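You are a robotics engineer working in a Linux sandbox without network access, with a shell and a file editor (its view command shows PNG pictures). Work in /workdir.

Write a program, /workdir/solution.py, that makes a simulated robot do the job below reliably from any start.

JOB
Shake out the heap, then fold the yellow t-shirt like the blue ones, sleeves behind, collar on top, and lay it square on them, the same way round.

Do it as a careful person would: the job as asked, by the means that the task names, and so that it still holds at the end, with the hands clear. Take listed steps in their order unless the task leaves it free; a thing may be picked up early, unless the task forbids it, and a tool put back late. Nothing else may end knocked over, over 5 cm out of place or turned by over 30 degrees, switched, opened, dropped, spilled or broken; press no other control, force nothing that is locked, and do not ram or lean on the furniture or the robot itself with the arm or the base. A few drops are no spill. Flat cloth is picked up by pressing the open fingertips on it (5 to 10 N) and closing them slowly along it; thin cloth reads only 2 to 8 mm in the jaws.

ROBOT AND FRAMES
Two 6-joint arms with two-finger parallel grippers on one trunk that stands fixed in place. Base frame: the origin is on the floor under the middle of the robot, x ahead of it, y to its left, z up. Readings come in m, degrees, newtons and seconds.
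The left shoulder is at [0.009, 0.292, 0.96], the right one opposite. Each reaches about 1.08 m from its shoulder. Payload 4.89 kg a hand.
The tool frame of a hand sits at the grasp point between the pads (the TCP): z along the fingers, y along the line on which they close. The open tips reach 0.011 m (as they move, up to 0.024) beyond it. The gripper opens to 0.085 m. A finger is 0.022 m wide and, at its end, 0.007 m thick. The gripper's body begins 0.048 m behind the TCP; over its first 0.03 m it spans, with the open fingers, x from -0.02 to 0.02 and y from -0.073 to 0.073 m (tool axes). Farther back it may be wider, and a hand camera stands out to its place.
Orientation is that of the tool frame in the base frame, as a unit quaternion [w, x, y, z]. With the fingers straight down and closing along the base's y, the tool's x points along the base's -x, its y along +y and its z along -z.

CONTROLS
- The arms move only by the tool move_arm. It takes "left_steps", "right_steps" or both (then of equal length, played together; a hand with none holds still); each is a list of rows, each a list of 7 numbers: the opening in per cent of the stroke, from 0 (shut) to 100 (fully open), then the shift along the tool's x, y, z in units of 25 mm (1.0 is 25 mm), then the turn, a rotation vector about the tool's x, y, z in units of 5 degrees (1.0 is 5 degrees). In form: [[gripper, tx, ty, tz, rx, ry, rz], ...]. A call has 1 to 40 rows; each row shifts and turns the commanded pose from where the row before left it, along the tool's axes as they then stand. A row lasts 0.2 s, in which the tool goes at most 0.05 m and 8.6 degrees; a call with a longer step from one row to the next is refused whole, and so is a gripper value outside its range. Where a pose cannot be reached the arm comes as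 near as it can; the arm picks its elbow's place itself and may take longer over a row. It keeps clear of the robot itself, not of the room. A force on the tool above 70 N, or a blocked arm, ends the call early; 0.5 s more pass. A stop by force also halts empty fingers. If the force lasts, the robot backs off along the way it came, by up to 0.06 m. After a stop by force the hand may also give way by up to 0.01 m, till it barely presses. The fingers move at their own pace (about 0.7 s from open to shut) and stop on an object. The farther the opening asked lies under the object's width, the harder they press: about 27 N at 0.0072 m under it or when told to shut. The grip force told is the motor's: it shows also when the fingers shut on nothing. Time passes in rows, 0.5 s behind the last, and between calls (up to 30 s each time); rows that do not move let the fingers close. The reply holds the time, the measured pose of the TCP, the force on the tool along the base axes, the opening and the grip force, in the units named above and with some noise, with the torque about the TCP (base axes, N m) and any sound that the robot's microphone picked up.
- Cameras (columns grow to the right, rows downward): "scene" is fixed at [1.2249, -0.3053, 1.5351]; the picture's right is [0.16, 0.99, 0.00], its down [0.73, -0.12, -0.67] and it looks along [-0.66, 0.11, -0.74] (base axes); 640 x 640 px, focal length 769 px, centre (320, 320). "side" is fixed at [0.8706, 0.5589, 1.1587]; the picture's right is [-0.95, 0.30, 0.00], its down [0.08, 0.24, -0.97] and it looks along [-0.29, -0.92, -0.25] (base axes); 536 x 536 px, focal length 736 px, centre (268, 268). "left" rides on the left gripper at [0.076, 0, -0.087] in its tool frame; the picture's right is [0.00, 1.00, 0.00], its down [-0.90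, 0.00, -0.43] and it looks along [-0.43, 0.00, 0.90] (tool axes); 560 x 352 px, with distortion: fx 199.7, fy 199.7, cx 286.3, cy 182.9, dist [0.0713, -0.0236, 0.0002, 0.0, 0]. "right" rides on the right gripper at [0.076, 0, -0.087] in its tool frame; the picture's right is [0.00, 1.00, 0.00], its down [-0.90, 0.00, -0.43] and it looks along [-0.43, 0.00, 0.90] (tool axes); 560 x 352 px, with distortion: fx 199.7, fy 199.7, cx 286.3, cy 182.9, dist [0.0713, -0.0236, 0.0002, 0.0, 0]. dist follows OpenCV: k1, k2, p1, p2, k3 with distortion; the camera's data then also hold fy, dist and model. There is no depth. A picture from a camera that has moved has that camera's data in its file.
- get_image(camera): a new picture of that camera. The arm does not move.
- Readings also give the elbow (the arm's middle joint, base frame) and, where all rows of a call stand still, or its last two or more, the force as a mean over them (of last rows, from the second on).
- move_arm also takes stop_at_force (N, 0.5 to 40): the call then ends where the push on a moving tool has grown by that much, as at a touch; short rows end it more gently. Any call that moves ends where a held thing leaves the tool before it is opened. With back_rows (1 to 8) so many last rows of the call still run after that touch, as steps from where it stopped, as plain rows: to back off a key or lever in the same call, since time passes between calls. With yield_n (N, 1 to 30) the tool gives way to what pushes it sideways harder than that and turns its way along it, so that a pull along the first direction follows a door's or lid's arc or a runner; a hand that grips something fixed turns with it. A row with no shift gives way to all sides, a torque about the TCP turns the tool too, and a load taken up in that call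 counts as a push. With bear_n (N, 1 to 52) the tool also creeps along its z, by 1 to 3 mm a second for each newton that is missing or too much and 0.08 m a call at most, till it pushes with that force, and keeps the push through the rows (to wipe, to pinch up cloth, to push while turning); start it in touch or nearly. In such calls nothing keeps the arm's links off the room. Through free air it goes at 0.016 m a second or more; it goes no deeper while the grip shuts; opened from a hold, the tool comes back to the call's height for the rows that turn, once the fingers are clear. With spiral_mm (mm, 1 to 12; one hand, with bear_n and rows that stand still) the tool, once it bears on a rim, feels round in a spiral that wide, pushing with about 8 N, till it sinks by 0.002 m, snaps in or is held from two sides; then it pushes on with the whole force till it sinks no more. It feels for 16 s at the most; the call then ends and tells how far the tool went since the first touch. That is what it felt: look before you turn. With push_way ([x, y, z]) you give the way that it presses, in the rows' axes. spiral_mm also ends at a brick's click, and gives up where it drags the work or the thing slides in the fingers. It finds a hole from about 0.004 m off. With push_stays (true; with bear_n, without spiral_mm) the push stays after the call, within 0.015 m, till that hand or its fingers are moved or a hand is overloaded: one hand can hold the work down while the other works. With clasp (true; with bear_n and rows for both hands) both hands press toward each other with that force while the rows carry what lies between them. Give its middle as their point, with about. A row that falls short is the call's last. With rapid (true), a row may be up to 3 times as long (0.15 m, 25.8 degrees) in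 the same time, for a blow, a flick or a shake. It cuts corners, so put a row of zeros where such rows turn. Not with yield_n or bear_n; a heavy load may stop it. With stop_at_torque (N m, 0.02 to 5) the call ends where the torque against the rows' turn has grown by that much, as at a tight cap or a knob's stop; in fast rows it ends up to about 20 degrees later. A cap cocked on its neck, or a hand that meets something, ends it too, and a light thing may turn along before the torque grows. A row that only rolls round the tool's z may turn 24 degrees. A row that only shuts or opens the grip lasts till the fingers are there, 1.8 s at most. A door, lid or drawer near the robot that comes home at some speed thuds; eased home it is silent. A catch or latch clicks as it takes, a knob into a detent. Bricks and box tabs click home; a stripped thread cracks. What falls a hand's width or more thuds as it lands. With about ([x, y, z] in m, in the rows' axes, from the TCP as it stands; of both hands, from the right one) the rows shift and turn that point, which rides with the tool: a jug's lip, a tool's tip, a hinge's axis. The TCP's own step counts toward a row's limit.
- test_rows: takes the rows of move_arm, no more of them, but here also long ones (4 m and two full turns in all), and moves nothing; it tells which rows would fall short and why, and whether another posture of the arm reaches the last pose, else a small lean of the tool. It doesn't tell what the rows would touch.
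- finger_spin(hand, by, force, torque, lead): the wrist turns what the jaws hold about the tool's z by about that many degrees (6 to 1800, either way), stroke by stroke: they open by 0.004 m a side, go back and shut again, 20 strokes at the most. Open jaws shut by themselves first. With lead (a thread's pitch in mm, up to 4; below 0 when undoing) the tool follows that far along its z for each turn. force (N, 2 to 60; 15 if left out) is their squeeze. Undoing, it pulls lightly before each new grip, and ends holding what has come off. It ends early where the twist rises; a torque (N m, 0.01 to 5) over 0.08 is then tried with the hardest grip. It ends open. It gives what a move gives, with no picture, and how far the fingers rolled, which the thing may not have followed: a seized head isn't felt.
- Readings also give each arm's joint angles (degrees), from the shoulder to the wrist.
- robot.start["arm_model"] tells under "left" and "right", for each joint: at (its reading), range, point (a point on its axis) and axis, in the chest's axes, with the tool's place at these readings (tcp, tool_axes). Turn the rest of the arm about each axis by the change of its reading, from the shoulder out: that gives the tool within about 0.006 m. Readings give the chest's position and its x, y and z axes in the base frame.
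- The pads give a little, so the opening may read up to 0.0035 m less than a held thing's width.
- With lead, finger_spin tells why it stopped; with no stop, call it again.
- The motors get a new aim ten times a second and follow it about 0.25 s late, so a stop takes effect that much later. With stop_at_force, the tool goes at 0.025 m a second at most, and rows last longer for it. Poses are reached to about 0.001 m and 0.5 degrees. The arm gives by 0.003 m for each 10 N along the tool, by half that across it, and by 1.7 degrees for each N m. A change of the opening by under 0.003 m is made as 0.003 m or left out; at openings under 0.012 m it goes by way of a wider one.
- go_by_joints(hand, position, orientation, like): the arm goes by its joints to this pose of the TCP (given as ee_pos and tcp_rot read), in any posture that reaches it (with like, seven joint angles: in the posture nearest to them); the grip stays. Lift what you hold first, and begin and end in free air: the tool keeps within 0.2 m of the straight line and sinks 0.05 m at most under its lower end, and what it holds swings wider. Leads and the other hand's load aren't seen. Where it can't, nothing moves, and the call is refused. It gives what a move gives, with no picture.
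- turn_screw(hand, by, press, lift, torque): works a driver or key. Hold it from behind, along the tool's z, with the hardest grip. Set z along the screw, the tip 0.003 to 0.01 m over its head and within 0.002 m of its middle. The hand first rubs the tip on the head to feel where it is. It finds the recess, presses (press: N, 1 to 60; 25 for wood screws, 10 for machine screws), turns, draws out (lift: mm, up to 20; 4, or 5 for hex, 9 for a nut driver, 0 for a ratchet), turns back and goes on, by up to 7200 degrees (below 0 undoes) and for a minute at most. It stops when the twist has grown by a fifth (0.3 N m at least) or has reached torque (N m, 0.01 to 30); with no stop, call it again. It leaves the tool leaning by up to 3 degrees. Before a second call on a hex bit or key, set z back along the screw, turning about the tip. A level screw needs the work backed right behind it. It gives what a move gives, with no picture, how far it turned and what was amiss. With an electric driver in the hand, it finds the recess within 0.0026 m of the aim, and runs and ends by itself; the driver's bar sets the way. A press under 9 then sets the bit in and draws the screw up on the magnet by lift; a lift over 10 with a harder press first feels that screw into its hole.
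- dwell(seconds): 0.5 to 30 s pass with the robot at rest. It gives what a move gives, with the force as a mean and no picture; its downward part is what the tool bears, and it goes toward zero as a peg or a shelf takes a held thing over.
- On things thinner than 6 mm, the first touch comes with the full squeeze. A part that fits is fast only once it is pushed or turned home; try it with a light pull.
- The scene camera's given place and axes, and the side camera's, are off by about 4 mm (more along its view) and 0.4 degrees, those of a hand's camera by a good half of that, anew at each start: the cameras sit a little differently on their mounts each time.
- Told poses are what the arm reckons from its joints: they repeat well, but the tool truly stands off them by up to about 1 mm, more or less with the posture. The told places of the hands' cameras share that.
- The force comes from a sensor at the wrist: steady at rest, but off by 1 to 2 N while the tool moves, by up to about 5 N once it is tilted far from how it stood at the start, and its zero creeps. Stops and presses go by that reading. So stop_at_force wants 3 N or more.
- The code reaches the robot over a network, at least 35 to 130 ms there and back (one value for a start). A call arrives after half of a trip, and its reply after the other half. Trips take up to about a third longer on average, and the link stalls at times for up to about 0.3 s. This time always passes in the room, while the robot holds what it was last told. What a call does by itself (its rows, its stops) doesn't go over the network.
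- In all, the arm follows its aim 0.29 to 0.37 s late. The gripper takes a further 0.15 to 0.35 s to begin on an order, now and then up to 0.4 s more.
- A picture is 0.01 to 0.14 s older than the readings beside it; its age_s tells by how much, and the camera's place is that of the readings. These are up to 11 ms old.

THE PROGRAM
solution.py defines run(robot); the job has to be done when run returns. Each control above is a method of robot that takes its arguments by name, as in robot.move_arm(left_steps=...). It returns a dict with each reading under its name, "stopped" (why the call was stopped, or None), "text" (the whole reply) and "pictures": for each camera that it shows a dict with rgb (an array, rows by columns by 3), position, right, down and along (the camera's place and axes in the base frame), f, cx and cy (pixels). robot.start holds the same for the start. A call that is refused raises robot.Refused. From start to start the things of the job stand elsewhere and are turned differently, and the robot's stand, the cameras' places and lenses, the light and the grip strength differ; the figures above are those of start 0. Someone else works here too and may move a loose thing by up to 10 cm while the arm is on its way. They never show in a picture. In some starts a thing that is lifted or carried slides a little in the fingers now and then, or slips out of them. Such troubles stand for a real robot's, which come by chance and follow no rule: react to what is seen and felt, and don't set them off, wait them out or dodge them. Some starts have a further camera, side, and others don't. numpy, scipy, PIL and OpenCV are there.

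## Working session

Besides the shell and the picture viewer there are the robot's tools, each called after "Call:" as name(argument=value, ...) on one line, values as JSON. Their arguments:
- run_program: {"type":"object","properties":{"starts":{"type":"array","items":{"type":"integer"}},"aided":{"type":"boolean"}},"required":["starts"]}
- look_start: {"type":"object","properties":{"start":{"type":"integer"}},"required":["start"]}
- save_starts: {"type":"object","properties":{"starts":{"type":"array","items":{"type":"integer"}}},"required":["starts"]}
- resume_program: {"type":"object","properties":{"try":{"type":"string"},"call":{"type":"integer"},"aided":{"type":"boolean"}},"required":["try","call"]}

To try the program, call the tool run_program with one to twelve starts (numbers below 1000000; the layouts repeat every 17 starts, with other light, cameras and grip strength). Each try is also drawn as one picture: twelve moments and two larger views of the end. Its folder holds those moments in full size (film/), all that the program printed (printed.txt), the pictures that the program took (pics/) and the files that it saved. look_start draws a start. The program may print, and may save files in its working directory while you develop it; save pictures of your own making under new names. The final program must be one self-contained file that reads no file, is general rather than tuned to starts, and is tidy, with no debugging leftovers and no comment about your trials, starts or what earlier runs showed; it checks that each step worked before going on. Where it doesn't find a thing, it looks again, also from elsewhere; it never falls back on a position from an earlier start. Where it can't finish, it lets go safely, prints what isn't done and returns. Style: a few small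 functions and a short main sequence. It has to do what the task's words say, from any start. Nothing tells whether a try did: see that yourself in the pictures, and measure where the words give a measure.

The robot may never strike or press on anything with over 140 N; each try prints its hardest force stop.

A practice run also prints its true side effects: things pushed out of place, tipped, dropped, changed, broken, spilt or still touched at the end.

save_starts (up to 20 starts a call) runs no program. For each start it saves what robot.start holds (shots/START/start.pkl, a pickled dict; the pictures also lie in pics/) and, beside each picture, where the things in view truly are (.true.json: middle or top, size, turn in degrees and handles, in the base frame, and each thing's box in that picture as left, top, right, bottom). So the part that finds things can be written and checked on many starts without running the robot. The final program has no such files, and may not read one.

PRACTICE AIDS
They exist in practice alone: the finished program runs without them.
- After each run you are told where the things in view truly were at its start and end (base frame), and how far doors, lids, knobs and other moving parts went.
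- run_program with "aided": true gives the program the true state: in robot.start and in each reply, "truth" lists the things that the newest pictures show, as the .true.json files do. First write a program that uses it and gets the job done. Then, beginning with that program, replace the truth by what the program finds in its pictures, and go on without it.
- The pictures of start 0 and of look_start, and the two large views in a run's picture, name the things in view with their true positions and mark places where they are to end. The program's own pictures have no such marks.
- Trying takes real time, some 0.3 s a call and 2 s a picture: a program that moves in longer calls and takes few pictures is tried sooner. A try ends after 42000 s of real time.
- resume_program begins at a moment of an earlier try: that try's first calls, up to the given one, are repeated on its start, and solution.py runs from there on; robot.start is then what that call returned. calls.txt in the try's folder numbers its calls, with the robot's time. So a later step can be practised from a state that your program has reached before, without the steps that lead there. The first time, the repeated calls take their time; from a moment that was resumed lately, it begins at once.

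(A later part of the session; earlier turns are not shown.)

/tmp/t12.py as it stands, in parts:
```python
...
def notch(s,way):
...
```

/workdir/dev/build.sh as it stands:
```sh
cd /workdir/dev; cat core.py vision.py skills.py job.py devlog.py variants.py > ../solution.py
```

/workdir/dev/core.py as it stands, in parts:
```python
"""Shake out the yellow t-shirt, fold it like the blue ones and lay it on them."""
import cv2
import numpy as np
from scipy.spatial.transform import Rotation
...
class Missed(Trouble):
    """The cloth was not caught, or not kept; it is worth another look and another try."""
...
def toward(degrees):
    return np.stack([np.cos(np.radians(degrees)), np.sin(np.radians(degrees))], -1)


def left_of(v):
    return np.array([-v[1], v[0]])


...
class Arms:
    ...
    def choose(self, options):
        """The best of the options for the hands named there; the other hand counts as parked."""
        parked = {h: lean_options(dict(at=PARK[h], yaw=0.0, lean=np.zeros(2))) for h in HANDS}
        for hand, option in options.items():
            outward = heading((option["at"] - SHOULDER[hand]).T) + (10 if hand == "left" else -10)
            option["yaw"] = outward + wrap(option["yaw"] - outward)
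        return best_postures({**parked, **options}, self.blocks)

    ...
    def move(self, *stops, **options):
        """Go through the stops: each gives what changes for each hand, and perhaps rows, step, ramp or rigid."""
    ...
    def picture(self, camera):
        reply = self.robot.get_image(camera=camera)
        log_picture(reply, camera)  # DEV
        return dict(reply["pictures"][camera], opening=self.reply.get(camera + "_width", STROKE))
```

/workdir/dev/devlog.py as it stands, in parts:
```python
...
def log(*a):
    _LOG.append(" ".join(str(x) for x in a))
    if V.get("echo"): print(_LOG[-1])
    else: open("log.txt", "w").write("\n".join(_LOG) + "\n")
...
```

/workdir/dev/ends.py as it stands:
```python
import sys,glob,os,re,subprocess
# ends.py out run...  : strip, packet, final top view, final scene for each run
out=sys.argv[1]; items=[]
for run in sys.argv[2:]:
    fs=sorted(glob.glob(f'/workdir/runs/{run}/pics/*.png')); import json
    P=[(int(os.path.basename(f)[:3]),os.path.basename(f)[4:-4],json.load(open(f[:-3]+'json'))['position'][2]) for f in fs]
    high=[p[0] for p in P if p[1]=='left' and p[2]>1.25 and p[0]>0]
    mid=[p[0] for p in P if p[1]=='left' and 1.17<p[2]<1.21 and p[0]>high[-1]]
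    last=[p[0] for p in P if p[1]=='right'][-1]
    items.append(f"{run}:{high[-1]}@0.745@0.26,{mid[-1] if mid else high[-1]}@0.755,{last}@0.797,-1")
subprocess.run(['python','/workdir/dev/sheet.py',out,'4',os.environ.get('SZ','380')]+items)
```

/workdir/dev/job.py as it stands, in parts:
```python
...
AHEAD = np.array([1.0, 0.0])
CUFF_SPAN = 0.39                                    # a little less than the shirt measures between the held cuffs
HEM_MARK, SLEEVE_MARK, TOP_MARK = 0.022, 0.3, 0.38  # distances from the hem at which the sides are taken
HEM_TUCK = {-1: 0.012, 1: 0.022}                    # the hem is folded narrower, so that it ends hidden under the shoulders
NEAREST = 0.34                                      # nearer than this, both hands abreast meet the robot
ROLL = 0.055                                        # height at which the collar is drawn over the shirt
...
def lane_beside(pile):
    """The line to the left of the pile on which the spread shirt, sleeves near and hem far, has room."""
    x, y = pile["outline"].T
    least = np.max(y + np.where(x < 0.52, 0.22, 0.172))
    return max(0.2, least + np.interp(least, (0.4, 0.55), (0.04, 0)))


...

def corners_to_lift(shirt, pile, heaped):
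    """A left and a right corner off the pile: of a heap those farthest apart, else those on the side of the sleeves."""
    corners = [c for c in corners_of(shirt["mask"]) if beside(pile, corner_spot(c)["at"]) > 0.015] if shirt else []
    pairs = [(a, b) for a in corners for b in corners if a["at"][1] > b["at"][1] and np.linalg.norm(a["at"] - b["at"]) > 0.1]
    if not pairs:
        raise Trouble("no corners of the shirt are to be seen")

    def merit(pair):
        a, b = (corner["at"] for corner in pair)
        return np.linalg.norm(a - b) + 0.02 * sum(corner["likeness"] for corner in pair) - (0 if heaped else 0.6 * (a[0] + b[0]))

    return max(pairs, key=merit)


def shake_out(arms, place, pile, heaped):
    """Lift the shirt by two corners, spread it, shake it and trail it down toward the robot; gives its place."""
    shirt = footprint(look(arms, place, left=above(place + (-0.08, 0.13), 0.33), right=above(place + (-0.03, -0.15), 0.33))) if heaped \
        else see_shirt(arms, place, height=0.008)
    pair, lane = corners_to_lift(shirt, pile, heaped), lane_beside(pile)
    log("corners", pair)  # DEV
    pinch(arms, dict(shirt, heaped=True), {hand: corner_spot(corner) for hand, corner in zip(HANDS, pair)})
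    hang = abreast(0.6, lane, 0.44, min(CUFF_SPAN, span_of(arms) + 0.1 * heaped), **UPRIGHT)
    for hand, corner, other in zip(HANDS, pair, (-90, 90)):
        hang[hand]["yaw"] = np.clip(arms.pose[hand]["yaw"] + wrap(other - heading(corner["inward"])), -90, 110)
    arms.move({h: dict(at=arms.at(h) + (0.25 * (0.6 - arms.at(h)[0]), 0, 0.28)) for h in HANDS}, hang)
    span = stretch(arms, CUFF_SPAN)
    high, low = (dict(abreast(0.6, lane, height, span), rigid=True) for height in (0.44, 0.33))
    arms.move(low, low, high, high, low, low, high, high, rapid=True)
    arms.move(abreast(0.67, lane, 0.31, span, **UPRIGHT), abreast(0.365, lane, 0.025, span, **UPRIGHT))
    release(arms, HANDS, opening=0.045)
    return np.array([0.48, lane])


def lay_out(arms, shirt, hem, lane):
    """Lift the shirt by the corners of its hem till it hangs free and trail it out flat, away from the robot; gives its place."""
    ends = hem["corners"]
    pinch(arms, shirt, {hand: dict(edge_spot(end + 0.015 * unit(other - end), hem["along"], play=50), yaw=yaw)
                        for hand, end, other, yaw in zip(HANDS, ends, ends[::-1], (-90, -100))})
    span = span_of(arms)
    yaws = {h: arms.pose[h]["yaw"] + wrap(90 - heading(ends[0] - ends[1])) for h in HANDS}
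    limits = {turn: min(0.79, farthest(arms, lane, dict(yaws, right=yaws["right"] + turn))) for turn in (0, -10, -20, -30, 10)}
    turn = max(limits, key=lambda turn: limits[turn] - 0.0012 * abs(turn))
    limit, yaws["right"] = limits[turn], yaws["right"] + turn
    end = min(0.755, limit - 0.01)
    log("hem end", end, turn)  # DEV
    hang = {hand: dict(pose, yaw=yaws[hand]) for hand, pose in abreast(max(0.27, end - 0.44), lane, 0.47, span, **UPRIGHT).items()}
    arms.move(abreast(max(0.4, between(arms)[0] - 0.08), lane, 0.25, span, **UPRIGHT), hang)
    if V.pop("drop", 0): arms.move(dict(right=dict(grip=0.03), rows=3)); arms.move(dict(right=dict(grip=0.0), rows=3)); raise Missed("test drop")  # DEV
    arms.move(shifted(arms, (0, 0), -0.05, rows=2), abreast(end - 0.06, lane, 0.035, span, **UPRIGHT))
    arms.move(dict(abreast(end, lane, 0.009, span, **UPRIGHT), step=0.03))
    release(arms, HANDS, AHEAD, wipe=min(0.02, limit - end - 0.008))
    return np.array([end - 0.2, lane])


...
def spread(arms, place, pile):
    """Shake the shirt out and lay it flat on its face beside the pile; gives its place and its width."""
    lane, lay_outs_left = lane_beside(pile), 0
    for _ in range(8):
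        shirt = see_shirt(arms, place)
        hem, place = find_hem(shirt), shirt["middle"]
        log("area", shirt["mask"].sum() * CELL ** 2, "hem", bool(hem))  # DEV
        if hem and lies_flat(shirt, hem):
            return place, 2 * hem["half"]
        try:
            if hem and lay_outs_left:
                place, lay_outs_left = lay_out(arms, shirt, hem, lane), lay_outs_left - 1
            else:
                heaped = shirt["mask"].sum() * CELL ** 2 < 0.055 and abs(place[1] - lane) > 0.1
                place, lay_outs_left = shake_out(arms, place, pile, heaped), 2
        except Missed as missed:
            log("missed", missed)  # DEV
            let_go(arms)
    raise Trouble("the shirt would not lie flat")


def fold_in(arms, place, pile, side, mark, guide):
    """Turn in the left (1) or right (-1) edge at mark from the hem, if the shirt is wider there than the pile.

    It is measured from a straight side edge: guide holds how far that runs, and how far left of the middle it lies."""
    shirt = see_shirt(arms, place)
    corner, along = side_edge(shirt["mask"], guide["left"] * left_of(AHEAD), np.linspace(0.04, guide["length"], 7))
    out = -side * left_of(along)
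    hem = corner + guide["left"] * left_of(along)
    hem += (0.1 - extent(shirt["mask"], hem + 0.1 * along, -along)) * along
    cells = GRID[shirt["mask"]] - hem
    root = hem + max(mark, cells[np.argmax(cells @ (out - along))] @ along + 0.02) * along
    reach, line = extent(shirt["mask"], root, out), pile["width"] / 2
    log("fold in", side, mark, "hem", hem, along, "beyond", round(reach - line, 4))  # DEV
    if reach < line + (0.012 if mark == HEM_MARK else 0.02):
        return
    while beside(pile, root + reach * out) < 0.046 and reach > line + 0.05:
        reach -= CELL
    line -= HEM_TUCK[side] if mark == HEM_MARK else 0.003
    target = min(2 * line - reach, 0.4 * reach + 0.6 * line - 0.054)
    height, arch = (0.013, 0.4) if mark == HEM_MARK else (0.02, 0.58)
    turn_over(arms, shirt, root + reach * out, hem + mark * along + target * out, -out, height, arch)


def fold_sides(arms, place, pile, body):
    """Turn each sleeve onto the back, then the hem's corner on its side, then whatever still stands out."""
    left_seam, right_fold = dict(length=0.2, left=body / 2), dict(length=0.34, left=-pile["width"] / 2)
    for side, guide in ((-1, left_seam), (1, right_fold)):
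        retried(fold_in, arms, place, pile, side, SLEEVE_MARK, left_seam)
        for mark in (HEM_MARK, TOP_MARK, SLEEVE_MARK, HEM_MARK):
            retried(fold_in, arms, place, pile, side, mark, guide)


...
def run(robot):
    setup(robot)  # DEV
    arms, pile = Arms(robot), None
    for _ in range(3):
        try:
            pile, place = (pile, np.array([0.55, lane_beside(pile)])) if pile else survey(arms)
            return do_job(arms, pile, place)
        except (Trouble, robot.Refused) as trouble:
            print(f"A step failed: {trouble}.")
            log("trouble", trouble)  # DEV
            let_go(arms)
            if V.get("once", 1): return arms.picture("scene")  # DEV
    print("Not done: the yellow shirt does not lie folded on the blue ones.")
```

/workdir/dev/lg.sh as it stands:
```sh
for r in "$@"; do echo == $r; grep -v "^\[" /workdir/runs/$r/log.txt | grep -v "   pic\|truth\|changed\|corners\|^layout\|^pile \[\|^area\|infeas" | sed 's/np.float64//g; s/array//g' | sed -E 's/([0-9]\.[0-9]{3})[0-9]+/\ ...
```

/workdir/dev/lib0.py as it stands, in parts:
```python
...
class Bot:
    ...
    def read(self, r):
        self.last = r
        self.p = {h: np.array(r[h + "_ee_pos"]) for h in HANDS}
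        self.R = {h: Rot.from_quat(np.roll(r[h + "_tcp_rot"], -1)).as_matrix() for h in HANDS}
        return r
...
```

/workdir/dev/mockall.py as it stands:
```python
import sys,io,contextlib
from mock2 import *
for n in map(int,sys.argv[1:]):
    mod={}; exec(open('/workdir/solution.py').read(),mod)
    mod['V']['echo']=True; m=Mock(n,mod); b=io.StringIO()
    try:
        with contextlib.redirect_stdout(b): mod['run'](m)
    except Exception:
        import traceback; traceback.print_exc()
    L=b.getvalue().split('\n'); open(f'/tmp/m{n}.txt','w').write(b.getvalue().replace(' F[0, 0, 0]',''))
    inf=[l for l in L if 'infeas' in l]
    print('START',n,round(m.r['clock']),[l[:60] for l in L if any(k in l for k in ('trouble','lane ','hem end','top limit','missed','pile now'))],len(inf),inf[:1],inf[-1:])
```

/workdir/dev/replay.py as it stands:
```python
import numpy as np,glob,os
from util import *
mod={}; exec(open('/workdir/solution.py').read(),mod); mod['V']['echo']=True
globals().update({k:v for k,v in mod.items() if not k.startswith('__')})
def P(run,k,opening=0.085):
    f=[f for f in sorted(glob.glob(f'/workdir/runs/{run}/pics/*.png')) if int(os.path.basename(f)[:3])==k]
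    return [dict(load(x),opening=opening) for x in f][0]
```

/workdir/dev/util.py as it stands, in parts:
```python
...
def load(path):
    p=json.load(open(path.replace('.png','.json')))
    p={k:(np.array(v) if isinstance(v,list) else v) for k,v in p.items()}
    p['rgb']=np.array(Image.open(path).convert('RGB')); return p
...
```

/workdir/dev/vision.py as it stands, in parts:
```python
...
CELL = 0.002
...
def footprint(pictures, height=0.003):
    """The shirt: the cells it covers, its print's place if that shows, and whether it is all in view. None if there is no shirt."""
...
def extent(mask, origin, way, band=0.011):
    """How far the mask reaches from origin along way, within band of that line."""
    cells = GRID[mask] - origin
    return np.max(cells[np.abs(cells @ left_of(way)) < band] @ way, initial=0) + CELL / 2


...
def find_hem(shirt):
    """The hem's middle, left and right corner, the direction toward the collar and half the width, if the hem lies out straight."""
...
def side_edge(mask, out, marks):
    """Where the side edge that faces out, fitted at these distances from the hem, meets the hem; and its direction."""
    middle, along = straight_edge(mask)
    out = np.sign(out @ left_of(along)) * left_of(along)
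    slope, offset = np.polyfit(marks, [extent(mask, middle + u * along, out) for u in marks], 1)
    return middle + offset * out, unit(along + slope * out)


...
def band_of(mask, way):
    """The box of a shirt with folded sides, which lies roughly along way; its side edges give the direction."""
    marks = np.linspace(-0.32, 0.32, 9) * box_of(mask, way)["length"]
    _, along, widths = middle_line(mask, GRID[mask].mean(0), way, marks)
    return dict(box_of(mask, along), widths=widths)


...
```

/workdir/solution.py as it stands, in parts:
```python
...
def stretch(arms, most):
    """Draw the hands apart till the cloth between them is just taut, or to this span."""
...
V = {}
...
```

View /tmp/c.png

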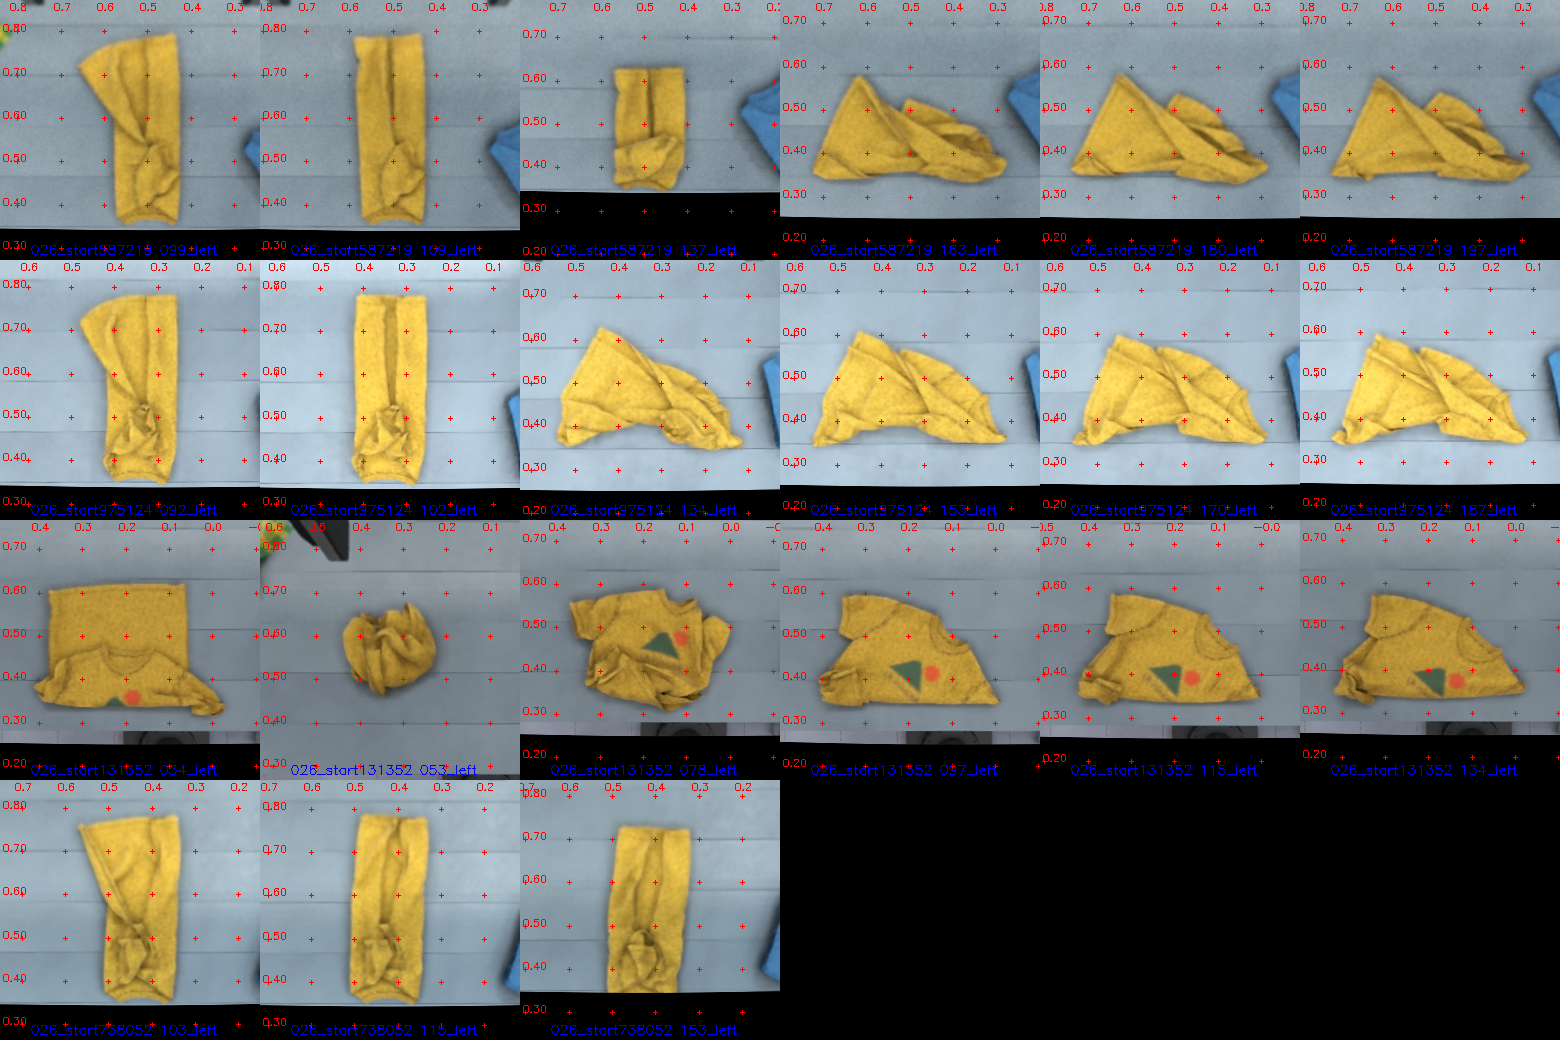

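```bash
cd /workdir/dev; SZ=300 python ends.py /tmp/e.png 026_start149718 026_start576856 026_start709408 026_start686619 026_start637067 026_start372941; for d in ../runs/026_start*; do r=$(basename $d); echo -n "$r L$(( ${r#*start} % 17 )) "; bash lg.sh $r | grep "^-1/"; echo; done | grep .; python /tmp/t12.py 026; python packets.py 026 025
```

```text
026_start131352 L10 
026_start149718 L16 -1/0.3:0.141 -1/0.022:0.061 -1/0.38:-0.006 -1/0.3:-0.000 -1/0.022:0.006 1/0.3:0.143 1/0.022:0.077 1/0.38:-0.016 1/0.3:-0.010 1/0.022:-0.003 
026_start265774 L13 -1/0.3:0.118 -1/0.022:0.039 -1/0.38:-0.003 -1/0.3:-0.005 -1/0.022:-0.008 1/0.3:0.111 1/0.022:0.066 1/0.38:-0.011 1/0.3:-0.010 1/0.022:-0.010 
026_start372941 L12 -1/0.3:0.156 -1/0.022:0.068 -1/0.38:-0.010 -1/0.3:-0.004 -1/0.022:-0.004 1/0.3:0.116 1/0.022:0.066 1/0.38:-0.006 1/0.3:-0.010 1/0.022:-0.009 
026_start485613 L8 -1/0.3:0.128 -1/0.022:0.058 -1/0.38:-0.015 -1/0.3:-0.010 -1/0.022:-0.008 1/0.3:0.115 1/0.022:0.061 1/0.38:-0.012 1/0.3:-0.013 1/0.022:-0.009 
026_start576856 L12 -1/0.3:0.126 -1/0.022:0.062 -1/0.38:-0.005 -1/0.3:-0.007 -1/0.022:-0.01 1/0.3:0.134 1/0.022:0.061 1/0.38:-0.010 1/0.3:-0.012 1/0.022:-0.016 
026_start587219 L5 -1/0.3:0.123 -1/0.022:0.068 -1/0.38:-0.012 -1/0.3:-0.011 -1/0.022:-0.008 1/0.3:0.14 
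026_start637067 L9 -1/0.3:0.150 -1/0.022:0.074 -1/0.38:-0.009 -1/0.3:-0.007 -1/0.022:-0.007 1/0.3:0.129 1/0.022:0.060 1/0.38:-0.008 1/0.3:-0.009 1/0.022:-0.010 
026_start686619 L6 -1/0.3:0.112 -1/0.022:0.058 -1/0.38:-0.013 -1/0.3:-0.012 -1/0.022:-0.014 1/0.3:0.095 1/0.022:0.051 1/0.38:-0.029 1/0.3:-0.028 1/0.022:-0.028 
026_start709408 L15 -1/0.3:0.145 -1/0.022:0.028 -1/0.38:-0.005 -1/0.3:-0.004 -1/0.022:-0.009 1/0.3:0.105 1/0.022:0.056 1/0.38:0.020 1/0.3:0.002 1/0.022:-0.033 
026_start738052 L14 -1/0.3:0.119 -1/0.022:0.047 -1/0.38:-0.010 -1/0.3:-0.008 -1/0.022:-0.008 1/0.3:0.102 1/0.022:0.056 1/0.38:-0.012 1/0.3:-0.010 1/0.022:-0.015 
026_start975124 L4 -1/0.3:0.139 -1/0.022:0.068 -1/0.38:-0.005 -1/0.3:-0.005 -1/0.022:-0.011 1/0.3:0.115 1/0.022:0.046 1/0.38:-0.009 1/0.3:-0.018 1/0.022:-0.014 
026_start131352  strip: collar 0.049 left 0.081 right 0.080
026_start149718  strip: collar 0.103 left 0.082 right 0.077 | final collar 0.096 left 0.108 right 0.101 offset -0.003
026_start265774  strip: collar 0.102 left 0.093 right 0.077 | final collar 0.096 left 0.100 right 0.082 offset -0.009
026_start372941  strip: collar 0.103 left 0.096 right 0.069 | final collar 0.093 left 0.094 right 0.096 offset  0.001
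026_start485613  strip: collar 0.091 left 0.107 right 0.058 | final collar 0.094 left 0.118 right 0.068 offset -0.025
026_start576856  strip: collar 0.103 left 0.088 right 0.082 | final collar 0.100 left 0.102 right 0.106 offset  0.002
026_start587219  strip: collar 0.315 left 0.242 right 0.168
026_start637067  strip: collar 0.103 left 0.092 right 0.074 | final collar 0.102 left 0.096 right 0.091 offset -0.002
026_start686619  strip: collar 0.101 left 0.088 right 0.068 | final collar 0.088 left 0.090 right 0.108 offset  0.009
026_start709408  strip: collar 0.097 left 0.100 right 0.066 | final collar 0.109 left 0.128 right 0.069 offset -0.029
026_start738052  strip: collar 0.154 left 0.001 right 0.001 | final collar 0.127 left 0.100 right 0.082 offset -0.009
026_start975124  strip: collar 0.042 left 0.399 right 0.015
026 [0.083  0.0634 0.1038 0.0893] [0.0298 0.0231 0.0113 0.0143]
025_start17495 L 2 y0.42 strip  -0.1 hem   0.4 top  -0.0 w0.166 | packet  -2.1 fold  -0.6 foldside  0.009 w0.177 | final w0.187 fold-axis   4.6 | grips ['4.4', '3.7'] ['-90', '100'] [0.03, 0.03]
025_start210061 L 9 y0.43 strip  -1.7 hem  -2.1 top  -2.1 w0.173 | packet   6.3 fold  10.8 foldside -0.024 w0.180 | final w0.203 fold-axis  11.6 | grips ['4.0', '4.4'] ['-92', '88'] [0.03, 0.03]
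025_start275468 L 0 y0.21 strip  -3.8 hem  -5.0 top  -2.7 w0.170 | packet  -4.9 fold  -4.3 foldside -0.002 w0.171 | final w0.180 fold-axis   2.1 | grips ['3.5', '6.0'] ['-94', '86'] [0.02, 0.02]
025_start430613 L 3 y0.42 strip  -0.5 hem   0.8 top  -2.2 w0.169 | packet   0.4 fold   3.9 foldside -0.003 w0.168 | final w0.189 fold-axis   5.5 | grips ['6.4', '5.2'] ['-91', '89'] [0.05, 0.05]
025_start435517 L11 y0.33 strip  -3.7 hem  -3.5 top  -3.7 w0.167 | packet  -5.4 fold  -8.7 foldside  0.010 w0.176 | final w0.184 fold-axis  -0.9 | grips ['2.8', '6.0'] ['-94', '86'] [0.03, 0.03]
025_start549108 L 8 y0.46 strip  -1.3 hem   2.9 top  -1.0 w0.168 | packet   2.6 fold   2.9 foldside -0.008 w0.171 | final w0.181 fold-axis  -1.7 | grips ['6.1', '6.7'] ['-91', '99'] [0.1, 0.06]
025_start606692 L13 y0.33 strip  -3.2 hem   2.5 top  -3.1 w0.176 | packet  -5.3 fold  -8.5 foldside  0.010 w0.185 | final w0.194 fold-axis  -1.5 | grips ['2.5', '6.0'] ['-93', '87'] [0.03, 0.03]
025_start638400 L16 y0.57 strip   5.5 hem   6.7 top   3.4 w0.178 | packet   7.4 fold  10.6 foldside -0.011 w0.197 | final w0.203 fold-axis  10.9 | grips ['7.3', '4.1'] ['-84', '106'] [0.29, 0.07]
025_start651719 L 7 y0.20 strip  -0.1 hem  -1.0 top  -0.2 w0.176 | packet  -2.8 fold  -1.6 foldside  0.007 w0.187 | final w0.191 fold-axis  -0.7 | grips ['2.7', '6.1'] ['-90', '90'] [0.02, 0.02]
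025_start736547 L 5 y0.51 strip   1.3 hem   4.3 top   0.2 w0.172 | packet   2.5 fold   5.7 foldside -0.003 w0.173 | final w0.215 fold-axis   5.7 | grips ['4.4', '3.1'] ['-89', '111'] [0.17, 0.06]
025_start950097 L 1 y0.49 strip  -0.3 hem   0.6 top  -0.8 w0.173 | packet   9.6 fold  11.2 foldside -0.019 w0.177 | final w0.186 fold-axis  -0.1 | grips ['3.6', '4.8'] ['-90', '110'] [0.14, 0.06]
026_start149718 L16 y0.55 strip   0.8 hem   4.9 top   2.0 w0.170 | packet   7.1 fold   9.5 foldside -0.012 w0.177 | final w0.207 fold-axis   6.0 | grips ['3.5', '2.9'] ['-89', '111'] [0.28, 0.06]
026_start265774 L13 y0.33 strip  -1.9 hem  -0.6 top  -2.6 w0.173 | packet  -3.7 fold  -0.7 foldside -0.007 w0.176 | final w0.180 fold-axis  -0.6 | grips ['4.8', '4.8'] ['-92', '88'] [0.04, 0.04]
026_start372941 L12 y0.54 strip  -1.1 hem   2.6 top  -0.8 w0.172 | packet   0.5 fold   2.1 foldside -0.004 w0.175 | final w0.186 fold-axis   4.3 | grips ['6.1', '4.8'] ['-91', '109'] [0.22, 0.07]
026_start485613 L 8 y0.45 strip  -2.3 hem  -2.9 top  -6.7 w0.171 | packet   7.8 fold   9.1 foldside -0.030 w0.177 | final w0.182 fold-axis  -1.4 | grips ['4.1', '5.5'] ['-92', '98'] [0.08, 0.07]
026_start576856 L12 y0.55 strip  -0.8 hem  -0.4 top  -1.4 w0.171 | packet  -1.0 fold  -1.2 foldside -0.001 w0.170 | final w0.202 fold-axis   6.4 | grips ['4.0', '4.4'] ['-91', '109'] [0.24, 0.07]
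026_start637067 L 9 y0.43 strip  -2.4 hem  -1.8 top  -3.1 w0.169 | packet  -2.0 fold  -0.7 foldside -0.002 w0.169 | final w0.191 fold-axis   5.4 | grips ['5.1', '4.7'] ['-92', '88'] [0.04, 0.04]
026_start686619 L 6 y0.44 strip  -2.0 hem   0.4 top  -1.7 w0.157 | packet   6.5 fold  11.1 foldside -0.010 w0.169 | final w0.193 fold-axis   3.3 | grips ['3.6', '3.6'] ['-92', '88'] [0.06, 0.06]
026_start709408 L15 y0.21 strip  -8.5 hem  -4.7 top  -9.3 w0.175 | packet -10.0 fold -11.1 foldside -0.013 w0.187 | final w0.194 fold-axis   2.0 | grips ['2.4', '4.8'] ['-88', '92'] [0.03, 0.03]
026_start738052 L14 y0.42 strip  -4.5 hem  -3.4 top  -5.3 w0.179 | packet   2.3 fold   5.8 foldside -0.004 w0.182 | final w0.184 fold-axis  -3.3 | grips ['5.5', '4.3'] ['-104', '116'] [0.0, 0.0]
```

View /tmp/e.png

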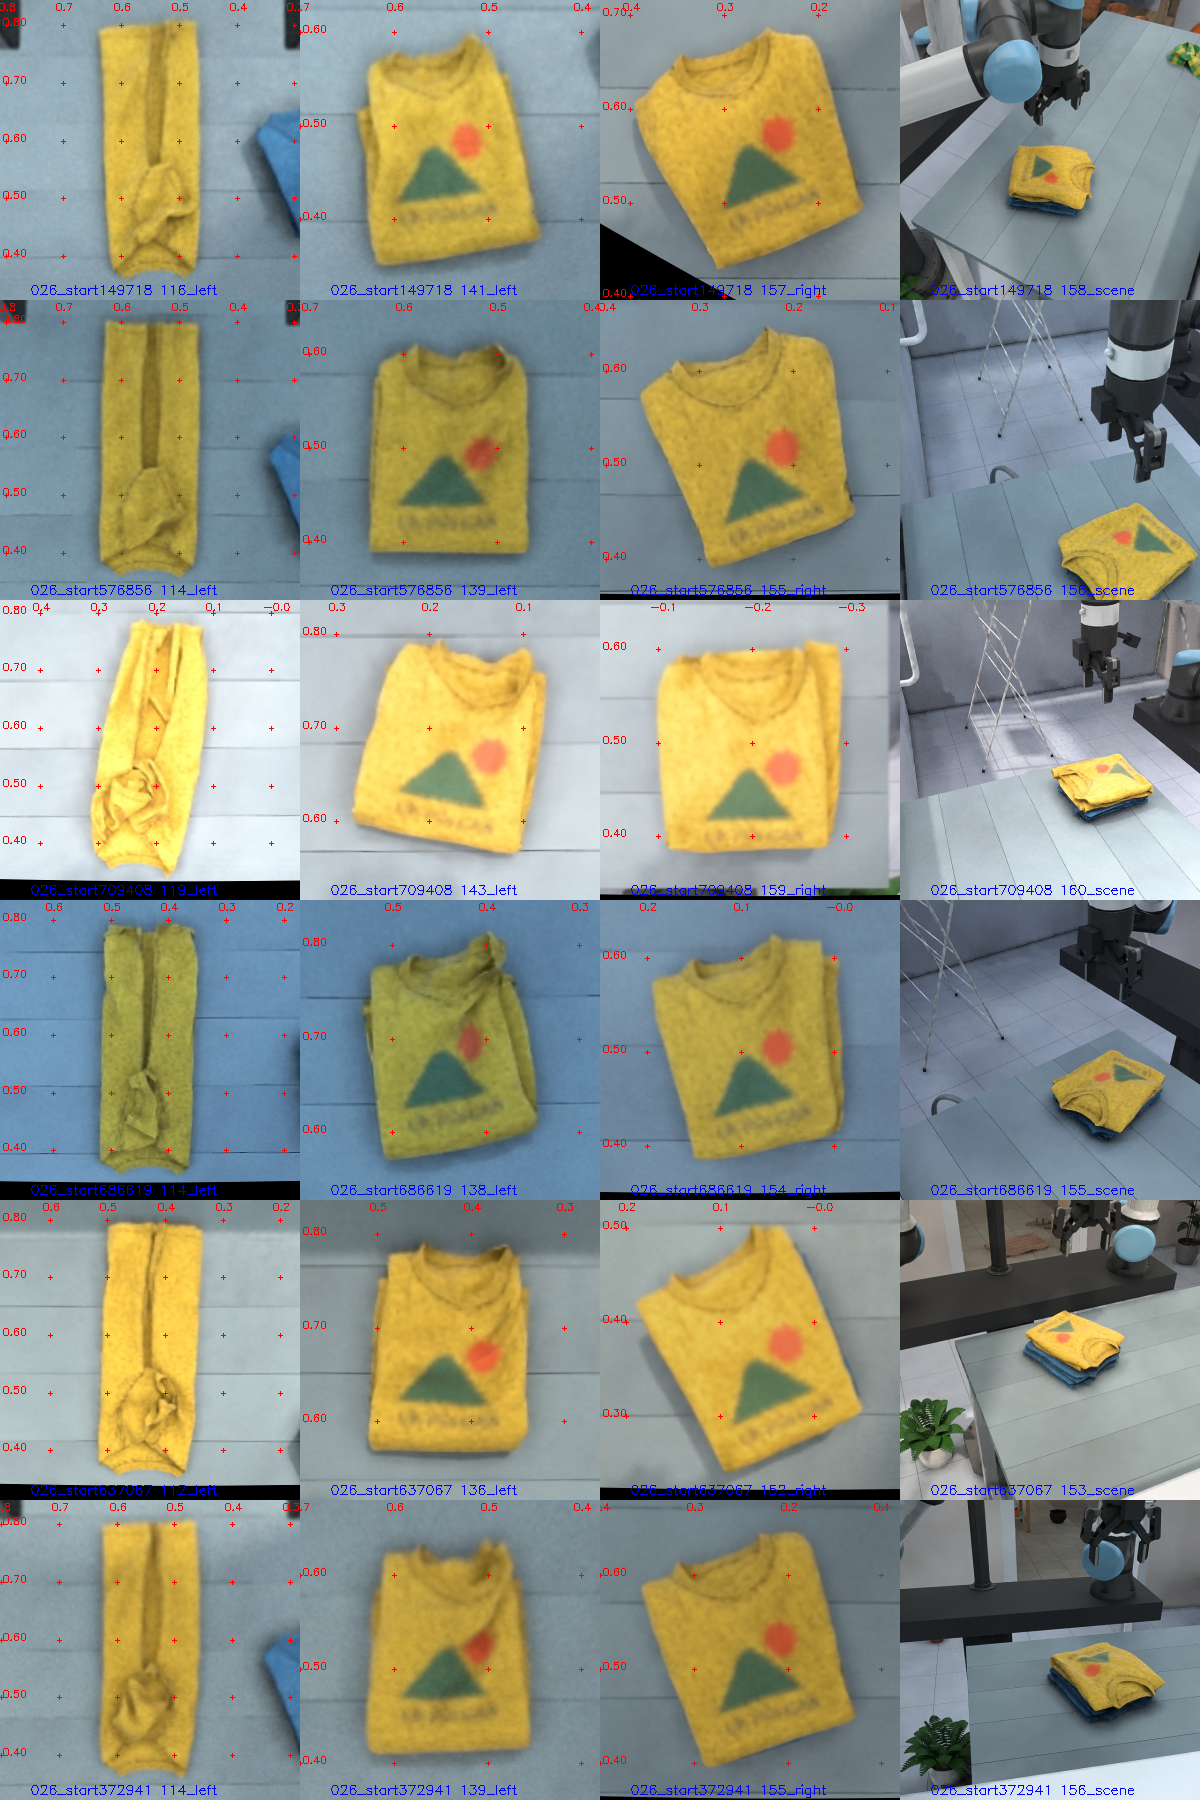

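```bash
cd /workdir/dev; cat > /tmp/t14.py <<'E'
import sys; sys.path.insert(0,'/workdir/dev')
from replay import *
import json,re
exec(open('/tmp/t12.py').read().split('R={}')[0].split('import json,re')[1])
rows=[]
for d in sorted(sum([glob.glob(f'/workdir/runs/{p}_start*') for p in sys.argv[1:]],[])):
    run=os.path.basename(d); T=open(d+'/log.txt').read()
    if '\nband' not in T or 'test' in T: continue
    fs=sorted(glob.glob(d+'/pics/*.png'))
    Q=[(int(os.path.basename(f)[:3]),os.path.basename(f)[4:-4],json.load(open(f[:-3]+'json'))['position'][2]) for f in fs]
    high=[p[0] for p in Q if p[1]=='left' and p[2]>1.25 and p[0]>0]
    s=footprint([P(run,high[-T.count('\nband')])])['mask']; band=band_of(s,AHEAD); way=band['along']
    n=notch(s,-way); c=n[1]+0.05*way; l,r=(extent(s,c,k*left_of(way)) for k in (1,-1))
    out=[]
    for k in high:
        sh=footprint([P(run,k)])
        if not sh: continue
        h=find_hem(sh)
        if h and not sh['prints'] and sh['mask'].sum()*CELL**2>0.135 and not out: body=2*h['half']; k0=k
        elif not out: continue
        if out and k-prev<=4: prev=k; continue
        prev=k
        m=sh['mask']; corner,along=side_edge(m,left_of(AHEAD),np.linspace(0.04,0.2,7)); hem=corner+body/2*left_of(along)
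        nn=notch(m,along); out.append(-(nn[1]-hem)@left_of(along) if nn else np.nan)
        if len(out)==3: break
    print(run.ljust(16),f"body {body:.3f} collar left of line: flat {out[0]:6.3f} sleeve {out[1]:6.3f} hem {out[2]:6.3f} | strip left {l:.3f} right {r:.3f} offset {(r-l)/2:6.3f}"); rows.append(out+[l,r])
R=np.array(rows); print(np.nanmean(R,0),np.nanstd(R,0)); print(np.round(np.corrcoef(R[~np.isnan(R).any(1)].T),2))
E
python /tmp/t14.py 022 025 026
```

```text
022_start338891  body 0.323 collar left of line: flat -0.007 sleeve -0.008 hem -0.010 | strip left 0.049 right 0.096 offset  0.024
022_start362429  body 0.327 collar left of line: flat -0.003 sleeve -0.008 hem -0.003 | strip left 0.082 right 0.080 offset -0.001
022_start476423  body 0.321 collar left of line: flat -0.011 sleeve -0.010 hem -0.011 | strip left 0.090 right 0.076 offset -0.007
022_start510114  body 0.328 collar left of line: flat -0.003 sleeve -0.009 hem -0.004 | strip left 0.074 right 0.086 offset  0.006
022_start594288  body 0.324 collar left of line: flat -0.002 sleeve -0.004 hem -0.005 | strip left 0.081 right 0.088 offset  0.003
022_start609289  body 0.329 collar left of line: flat -0.007 sleeve -0.013 hem -0.009 | strip left 0.097 right 0.069 offset -0.014
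022_start625036  body 0.319 collar left of line: flat -0.006 sleeve -0.008 hem -0.008 | strip left 0.096 right 0.074 offset -0.011
022_start669719  body 0.328 collar left of line: flat -0.008 sleeve -0.005 hem -0.003 | strip left 0.078 right 0.085 offset  0.003
022_start787467  body 0.311 collar left of line: flat -0.026 sleeve -0.022 hem -0.015 | strip left 0.102 right 0.056 offset -0.023
022_start802782  body 0.324 collar left of line: flat -0.007 sleeve -0.009 hem -0.007 | strip left 0.103 right 0.064 offset -0.019
022_start84727   body 0.321 collar left of line: flat -0.003 sleeve -0.011 hem -0.004 | strip left 0.090 right 0.078 offset -0.006
022_start890038  body 0.325 collar left of line: flat -0.008 sleeve -0.008 hem -0.010 | strip left 0.089 right 0.071 offset -0.009
025_start109135  body 0.326 collar left of line: flat -0.002 sleeve -0.014 hem -0.006 | strip left 0.113 right 0.066 offset -0.024
025_start17495   body 0.325 collar left of line: flat -0.003 sleeve -0.027 hem -0.009 | strip left 0.086 right 0.074 offset -0.006
025_start210061  body 0.322 collar left of line: flat -0.009 sleeve -0.011 hem -0.011 | strip left 0.099 right 0.071 offset -0.014
025_start275468  body 0.324 collar left of line: flat  0.001 sleeve -0.011 hem -0.003 | strip left 0.105 right 0.069 offset -0.018
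025_start430613  body 0.324 collar left of line: flat -0.002 sleeve -0.007 hem -0.004 | strip left 0.094 right 0.074 offset -0.010
025_start435517  body 0.321 collar left of line: flat -0.008 sleeve -0.012 hem -0.011 | strip left 0.091 right 0.078 offset -0.006
025_start549108  body 0.324 collar left of line: flat -0.009 sleeve -0.010 hem -0.008 | strip left 0.101 right 0.061 offset -0.020
025_start606692  body 0.328 collar left of line: flat -0.005 sleeve -0.011 hem -0.005 | strip left 0.114 right 0.065 offset -0.024
025_start638400  body 0.324 collar left of line: flat -0.004 sleeve -0.005 hem -0.007 | strip left 0.093 right 0.076 offset -0.009
025_start651719  body 0.327 collar left of line: flat -0.003 sleeve -0.009 hem -0.008 | strip left 0.100 right 0.078 offset -0.011
025_start736547  body 0.326 collar left of line: flat -0.008 sleeve -0.010 hem -0.008 | strip left 0.098 right 0.069 offset -0.014
025_start950097  body 0.323 collar left of line: flat -0.003 sleeve -0.007 hem -0.011 | strip left 0.090 right 0.068 offset -0.011
026_start149718  body 0.319 collar left of line: flat -0.005 sleeve -0.006 hem -0.004 | strip left 0.082 right 0.077 offset -0.003
026_start265774  body 0.324 collar left of line: flat -0.007 sleeve -0.010 hem -0.007 | strip left 0.093 right 0.077 offset -0.008
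026_start372941  body 0.322 collar left of line: flat -0.011 sleeve -0.010 hem -0.011 | strip left 0.096 right 0.069 offset -0.013
026_start485613  body 0.329 collar left of line: flat -0.009 sleeve -0.012 hem -0.016 | strip left 0.107 right 0.058 offset -0.025
026_start576856  body 0.321 collar left of line: flat  0.001 sleeve -0.009 hem -0.004 | strip left 0.088 right 0.082 offset -0.003
026_start637067  body 0.325 collar left of line: flat -0.005 sleeve -0.009 hem -0.005 | strip left 0.092 right 0.074 offset -0.009Traceback (most recent call last):
  File "/tmp/t14.py", line 26, in <module>
    print(run.ljust(16),f"body {body:.3f} collar left of line: flat {out[0]:6.3f} sleeve {out[1]:6.3f} hem {out[2]:6.3f} | strip left {l:.3f} right {r:.3f} offset {(r-l)/2:6.3f}"); rows.append(out+[l,r])
                                                                     ~~~^^^
IndexError: list index out of range
```

```bash
cd /workdir/dev; for f in core vision skills job; do cp $f.py old_${f}10.py; done; python - <<'E'
def sub(f,a,b):
    s=open(f).read(); assert s.count(a)==1,(f,a,s.count(a)); open(f,'w').write(s.replace(a,b))
sub('job.py','''HEM_TUCK = {-1: 0.012, 1: 0.022}                    # the hem is folded narrower, so that it ends hidden under the shoulders
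''','''SLEEVE_TUCK = {-1: 0.0, 1: 0.01}                    # how far inside the pile's width the right (-1) and left (1) side are folded
HEM_TUCK = {-1: 0.012, 1: 0.022}                    # more at the hem, so that it ends hidden under the shoulders
SIDES = dict(near=(135, -135), left=(135, 30), right=(-30, -135))  # the directions in which a side's two corners lie
''')
sub('job.py','''    line -= HEM_TUCK[side] if mark == HEM_MARK else 0.003
    target = min(2 * line - reach, 0.4 * reach + 0.6 * line - 0.054)
    height, arch = (0.013, 0.4) if mark == HEM_MARK else (0.02, 0.58)
''','''    tuck, height, arch = (HEM_TUCK[side], 0.013, 0.4) if mark == HEM_MARK else (SLEEVE_TUCK[side], 0.02, 0.58)
    line -= tuck
    target = min(2 * line - reach, 0.4 * reach + 0.6 * line - 0.054)
''')
sub('job.py','''def corners_to_lift(shirt, pile, heaped):
    """A left and a right corner off the pile: of a heap those farthest apart, else those on the side of the sleeves."""
''','''def corners_to_lift(shirt, pile, side):
    """A left and a right corner off the pile: those of this side, or without one those farthest apart."""
''')
sub('job.py','''        return np.linalg.norm(a - b) + 0.02 * sum(corner["likeness"] for corner in pair) - (0 if heaped else 0.6 * (a[0] + b[0]))
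''','''        outermost = np.sum(toward(np.array(SIDES[side])) * [a, b]) if side else np.linalg.norm(a - b)
        return outermost + 0.02 * sum(corner["likeness"] for corner in pair)
''')
sub('job.py','''def shake_out(arms, place, pile, heaped):
    """Lift the shirt by two corners, spread it, shake it and trail it down toward the robot; gives its place."""
''','''def shake_out(arms, place, pile, side):
    """Lift the heap, or a side of the shirt, by two corners, spread it, shake it and trail it down toward the robot; gives its place."""
    heaped = side is None
''')
sub('job.py','corners_to_lift(shirt, pile, heaped), lane','corners_to_lift(shirt, pile, side), lane')
sub('job.py','''    """Shake the shirt out and lay it flat on its face beside the pile; gives its place and its width."""
    lane, lay_outs_left = lane_beside(pile), 0
    for _ in range(8):
''','''    """Shake the shirt out, by one side after another till its hem shows, and lay it flat on its face; gives its place and width."""
    lane, lay_outs_left, sides = lane_beside(pile), 0, itertools.cycle(("near", "left", "right", "left"))
    for _ in range(9):
''')
sub('job.py','shake_out(arms, place, pile, heaped), 2','shake_out(arms, place, pile, None if heaped else next(sides)), 2')
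sub('job.py','''    log("corners", pair)  # DEV
''','''    log("corners", side, pair)  # DEV
''')
sub('job.py','''    span = stretch(arms, CUFF_SPAN)
''','''    span = stretch(arms, CUFF_SPAN)
    if V.get("shakedrop"): arms.move({V["shakedrop"]: dict(grip=0.03), "rows": 3}); arms.move({V.pop("shakedrop"): dict(grip=0.0), "rows": 3}); raise Missed("test drop")  # DEV
''')
sub('job.py','''    if V.pop("drop", 0): arms.move(dict(right=dict(grip=0.03), rows=3)); arms.move(dict(right=dict(grip=0.0), rows=3)); raise Missed("test drop")  # DEV
''','''    if V.get("drop"): arms.move({V["drop"]: dict(grip=0.03), "rows": 3}); arms.move({V.pop("drop"): dict(grip=0.0), "rows": 3}); raise Missed("test drop")  # DEV
''')
sub('job.py','''    fold_sides(arms, place, pile, body)
    slide''','''    if V.get("flat") and not V.get("again") and not V.get("askew"): return print("flat again")  # DEV
    fold_sides(arms, place, pile, body)
    slide''')
sub('job.py','''            if V.get("once", 1): return arms.picture("scene")  # DEV
''','''            if not V.pop("twice", 0): return arms.picture("scene")  # DEV
''')
sub('core.py','import cv2\n','import itertools\n\nimport cv2\n')
E
cat > variants.py <<'E'
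VARIANTS={4:dict(again=1,twice=1,flat=1), 5:dict(askew=1,twice=1,flat=1), 10:dict(drop="right",flat=1), 2:dict(drop="left",flat=1), 11:dict(drop="right",flat=1),
 3:dict(shakedrop="right",flat=1), 7:dict(shakedrop="left",flat=1)}
RESUME={}
E
bash build.sh; python mockall.py 0 12 | cut -c1-150
cat > /tmp/t15.py <<'E'
import sys; sys.path.insert(0,'/workdir/dev')
from replay import *
import json
src=open('/workdir/solution.py').read(); m={}; exec(src,m); m['V']['echo']=1
import pickle
for run,k,n in (('026_start587219',137,5),('026_start587219',163,5),('026_start975124',102,4),('026_start975124',153,4),('026_start131352',53,10),('026_start131352',78,10),('026_start131352',97,10),('025_start109135',140,12)):
    sh=m['footprint']([P(run,k)],0.008)
    start=pickle.load(open(f'/workdir/shots/{n}/start.pkl','rb'))
    class R: pass
    r=R(); r.start=start; arms=m['Arms'](r)
    pile=dict(outline=np.array([[0.4,-0.3],[0.6,-0.3],[0.6,-0.1],[0.4,-0.1]]))
    for side in ('near','left','right'):
        pair=m['corners_to_lift'](sh,pile,side)
        poses,miss=arms.choose({h:m['pinch_options'](m['corner_spot'](c)) for h,c in zip(m['HANDS'],pair)})
        print(run,k,side,[np.round(c['at'],2).tolist() for c in pair],round(miss,3),[(round(float(p['yaw'])),np.round(p['lean']).tolist()) for p in poses.values()])
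E
python /tmp/t15.py
```

```text
START 0 162 ['hem end 0.755 0', 'top limit 0.765 excess 0.03000001525878903 pull 0.0300000152', 'pile now (array([-0.001,  0.   ]), np.float64(-0.1223
START 12 175 ['hem end 0.71 0', 'top limit 0.5349999999999998 excess 0.27800002193450946 pull', 'pile now (array([-0.001, -0.   ]), np.float64(-0.0030
026_start587219 137 near [[0.37, 0.57], [0.35, 0.46]] 0.001 [(-64, [2.0, -5.0]), (146, [-17.0, 11.0])]
026_start587219 137 left [[0.37, 0.57], [0.62, 0.57]] 0.04 [(-64, [0.0, 0.0]), (59, [23.0, 39.0])]
026_start587219 137 right [[0.62, 0.57], [0.35, 0.46]] 0.0 [(49, [0.0, 0.0]), (6, [10.0, 1.0])]
026_start587219 163 near [[0.36, 0.72], [0.38, 0.28]] 0.0 [(-67, [0.0, 0.0]), (-71, [0.0, -0.0])]
026_start587219 163 left [[0.36, 0.72], [0.58, 0.62]] 0.077 [(-67, [0.0, 0.0]), (67, [18.0, 41.0])]
026_start587219 163 right [[0.52, 0.51], [0.38, 0.28]] 0.0 [(21, [0.0, 0.0]), (-71, [0.0, -0.0])]
026_start975124 102 near [[0.35, 0.4], [0.35, 0.29]] 0.024 [(-49, [7.0, -8.0]), (-1, [0.0, 0.0])]
026_start975124 102 left [[0.35, 0.4], [0.78, 0.26]] 0.0 [(-19, [0.0, 0.0]), (84, [3.0, 25.0])]
026_start975124 102 right [[0.78, 0.41], [0.35, 0.29]] 0.0 [(41, [0.0, 0.0]), (19, [0.0, 0.0])]
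026_start975124 153 near [[0.35, 0.55], [0.36, 0.11]] 0.0 [(-50, [0.0, 0.0]), (77, [0.0, 0.0])]
026_start975124 153 left [[0.35, 0.55], [0.61, 0.45]] 0.0 [(-50, [0.0, 0.0]), (42, [19.0, 17.0])]
026_start975124 153 right [[0.46, 0.15], [0.36, 0.11]] 0.007 [(-70, [0.0, -0.0]), (57, [8.0, 13.0])]
026_start131352 53 near [[0.5, 0.41], [0.67, 0.29]] 0.0 [(-45, [0.0, 0.0]), (0, [5.0, 0.0])]
026_start131352 53 left [[0.5, 0.41], [0.65, 0.39]] 0.0 [(-25, [23.0, -11.0]), (212, [17.0, 10.0])]
026_start131352 53 right [[0.65, 0.39], [0.46, 0.35]] 0.012 [(12, [-15.0, -3.0]), (17, [10.0, 3.0])]
026_start131352 78 near [[0.37, 0.33], [0.34, 0.08]] 0.0 [(-62, [0.0, 0.0]), (42, [0.0, 0.0])]
026_start131352 78 left [[0.37, 0.33], [0.59, 0.16]] 0.0 [(-62, [0.0, 0.0]), (-26, [0.0, -0.0])]
026_start131352 78 right [[0.57, 0.08], [0.34, 0.08]] 0.0 [(-20, [-9.0, 3.0]), (42, [7.0, 7.0])]
026_start131352 97 near [[0.35, 0.4], [0.35, -0.01]] 0.0 [(-48, [0.0, 0.0]), (61, [0.0, 0.0])]
026_start131352 97 left [[0.35, 0.4], [0.59, 0.35]] 0.0 [(-48, [0.0, 0.0]), (49, [0.0, 0.0])]
026_start131352 97 right [[0.54, 0.13], [0.35, -0.01]] 0.0 [(-43, [0.0, -0.0]), (61, [0.0, 0.0])]
025_start109135 140 near [[0.46, 0.7], [0.36, 0.5]] 0.0 [(-68, [-2.0, 5.0]), (67, [8.0, 18.0])]
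025_start109135 140 left [[0.46, 0.7], [0.62, 0.62]] 0.089 [(-78, [0.0, 0.0]), (63, [20.0, 40.0])]
025_start109135 140 right [[0.62, 0.62], [0.36, 0.5]] 0.0 [(43, [0.0, 0.0]), (47, [14.0, 15.0])]
```

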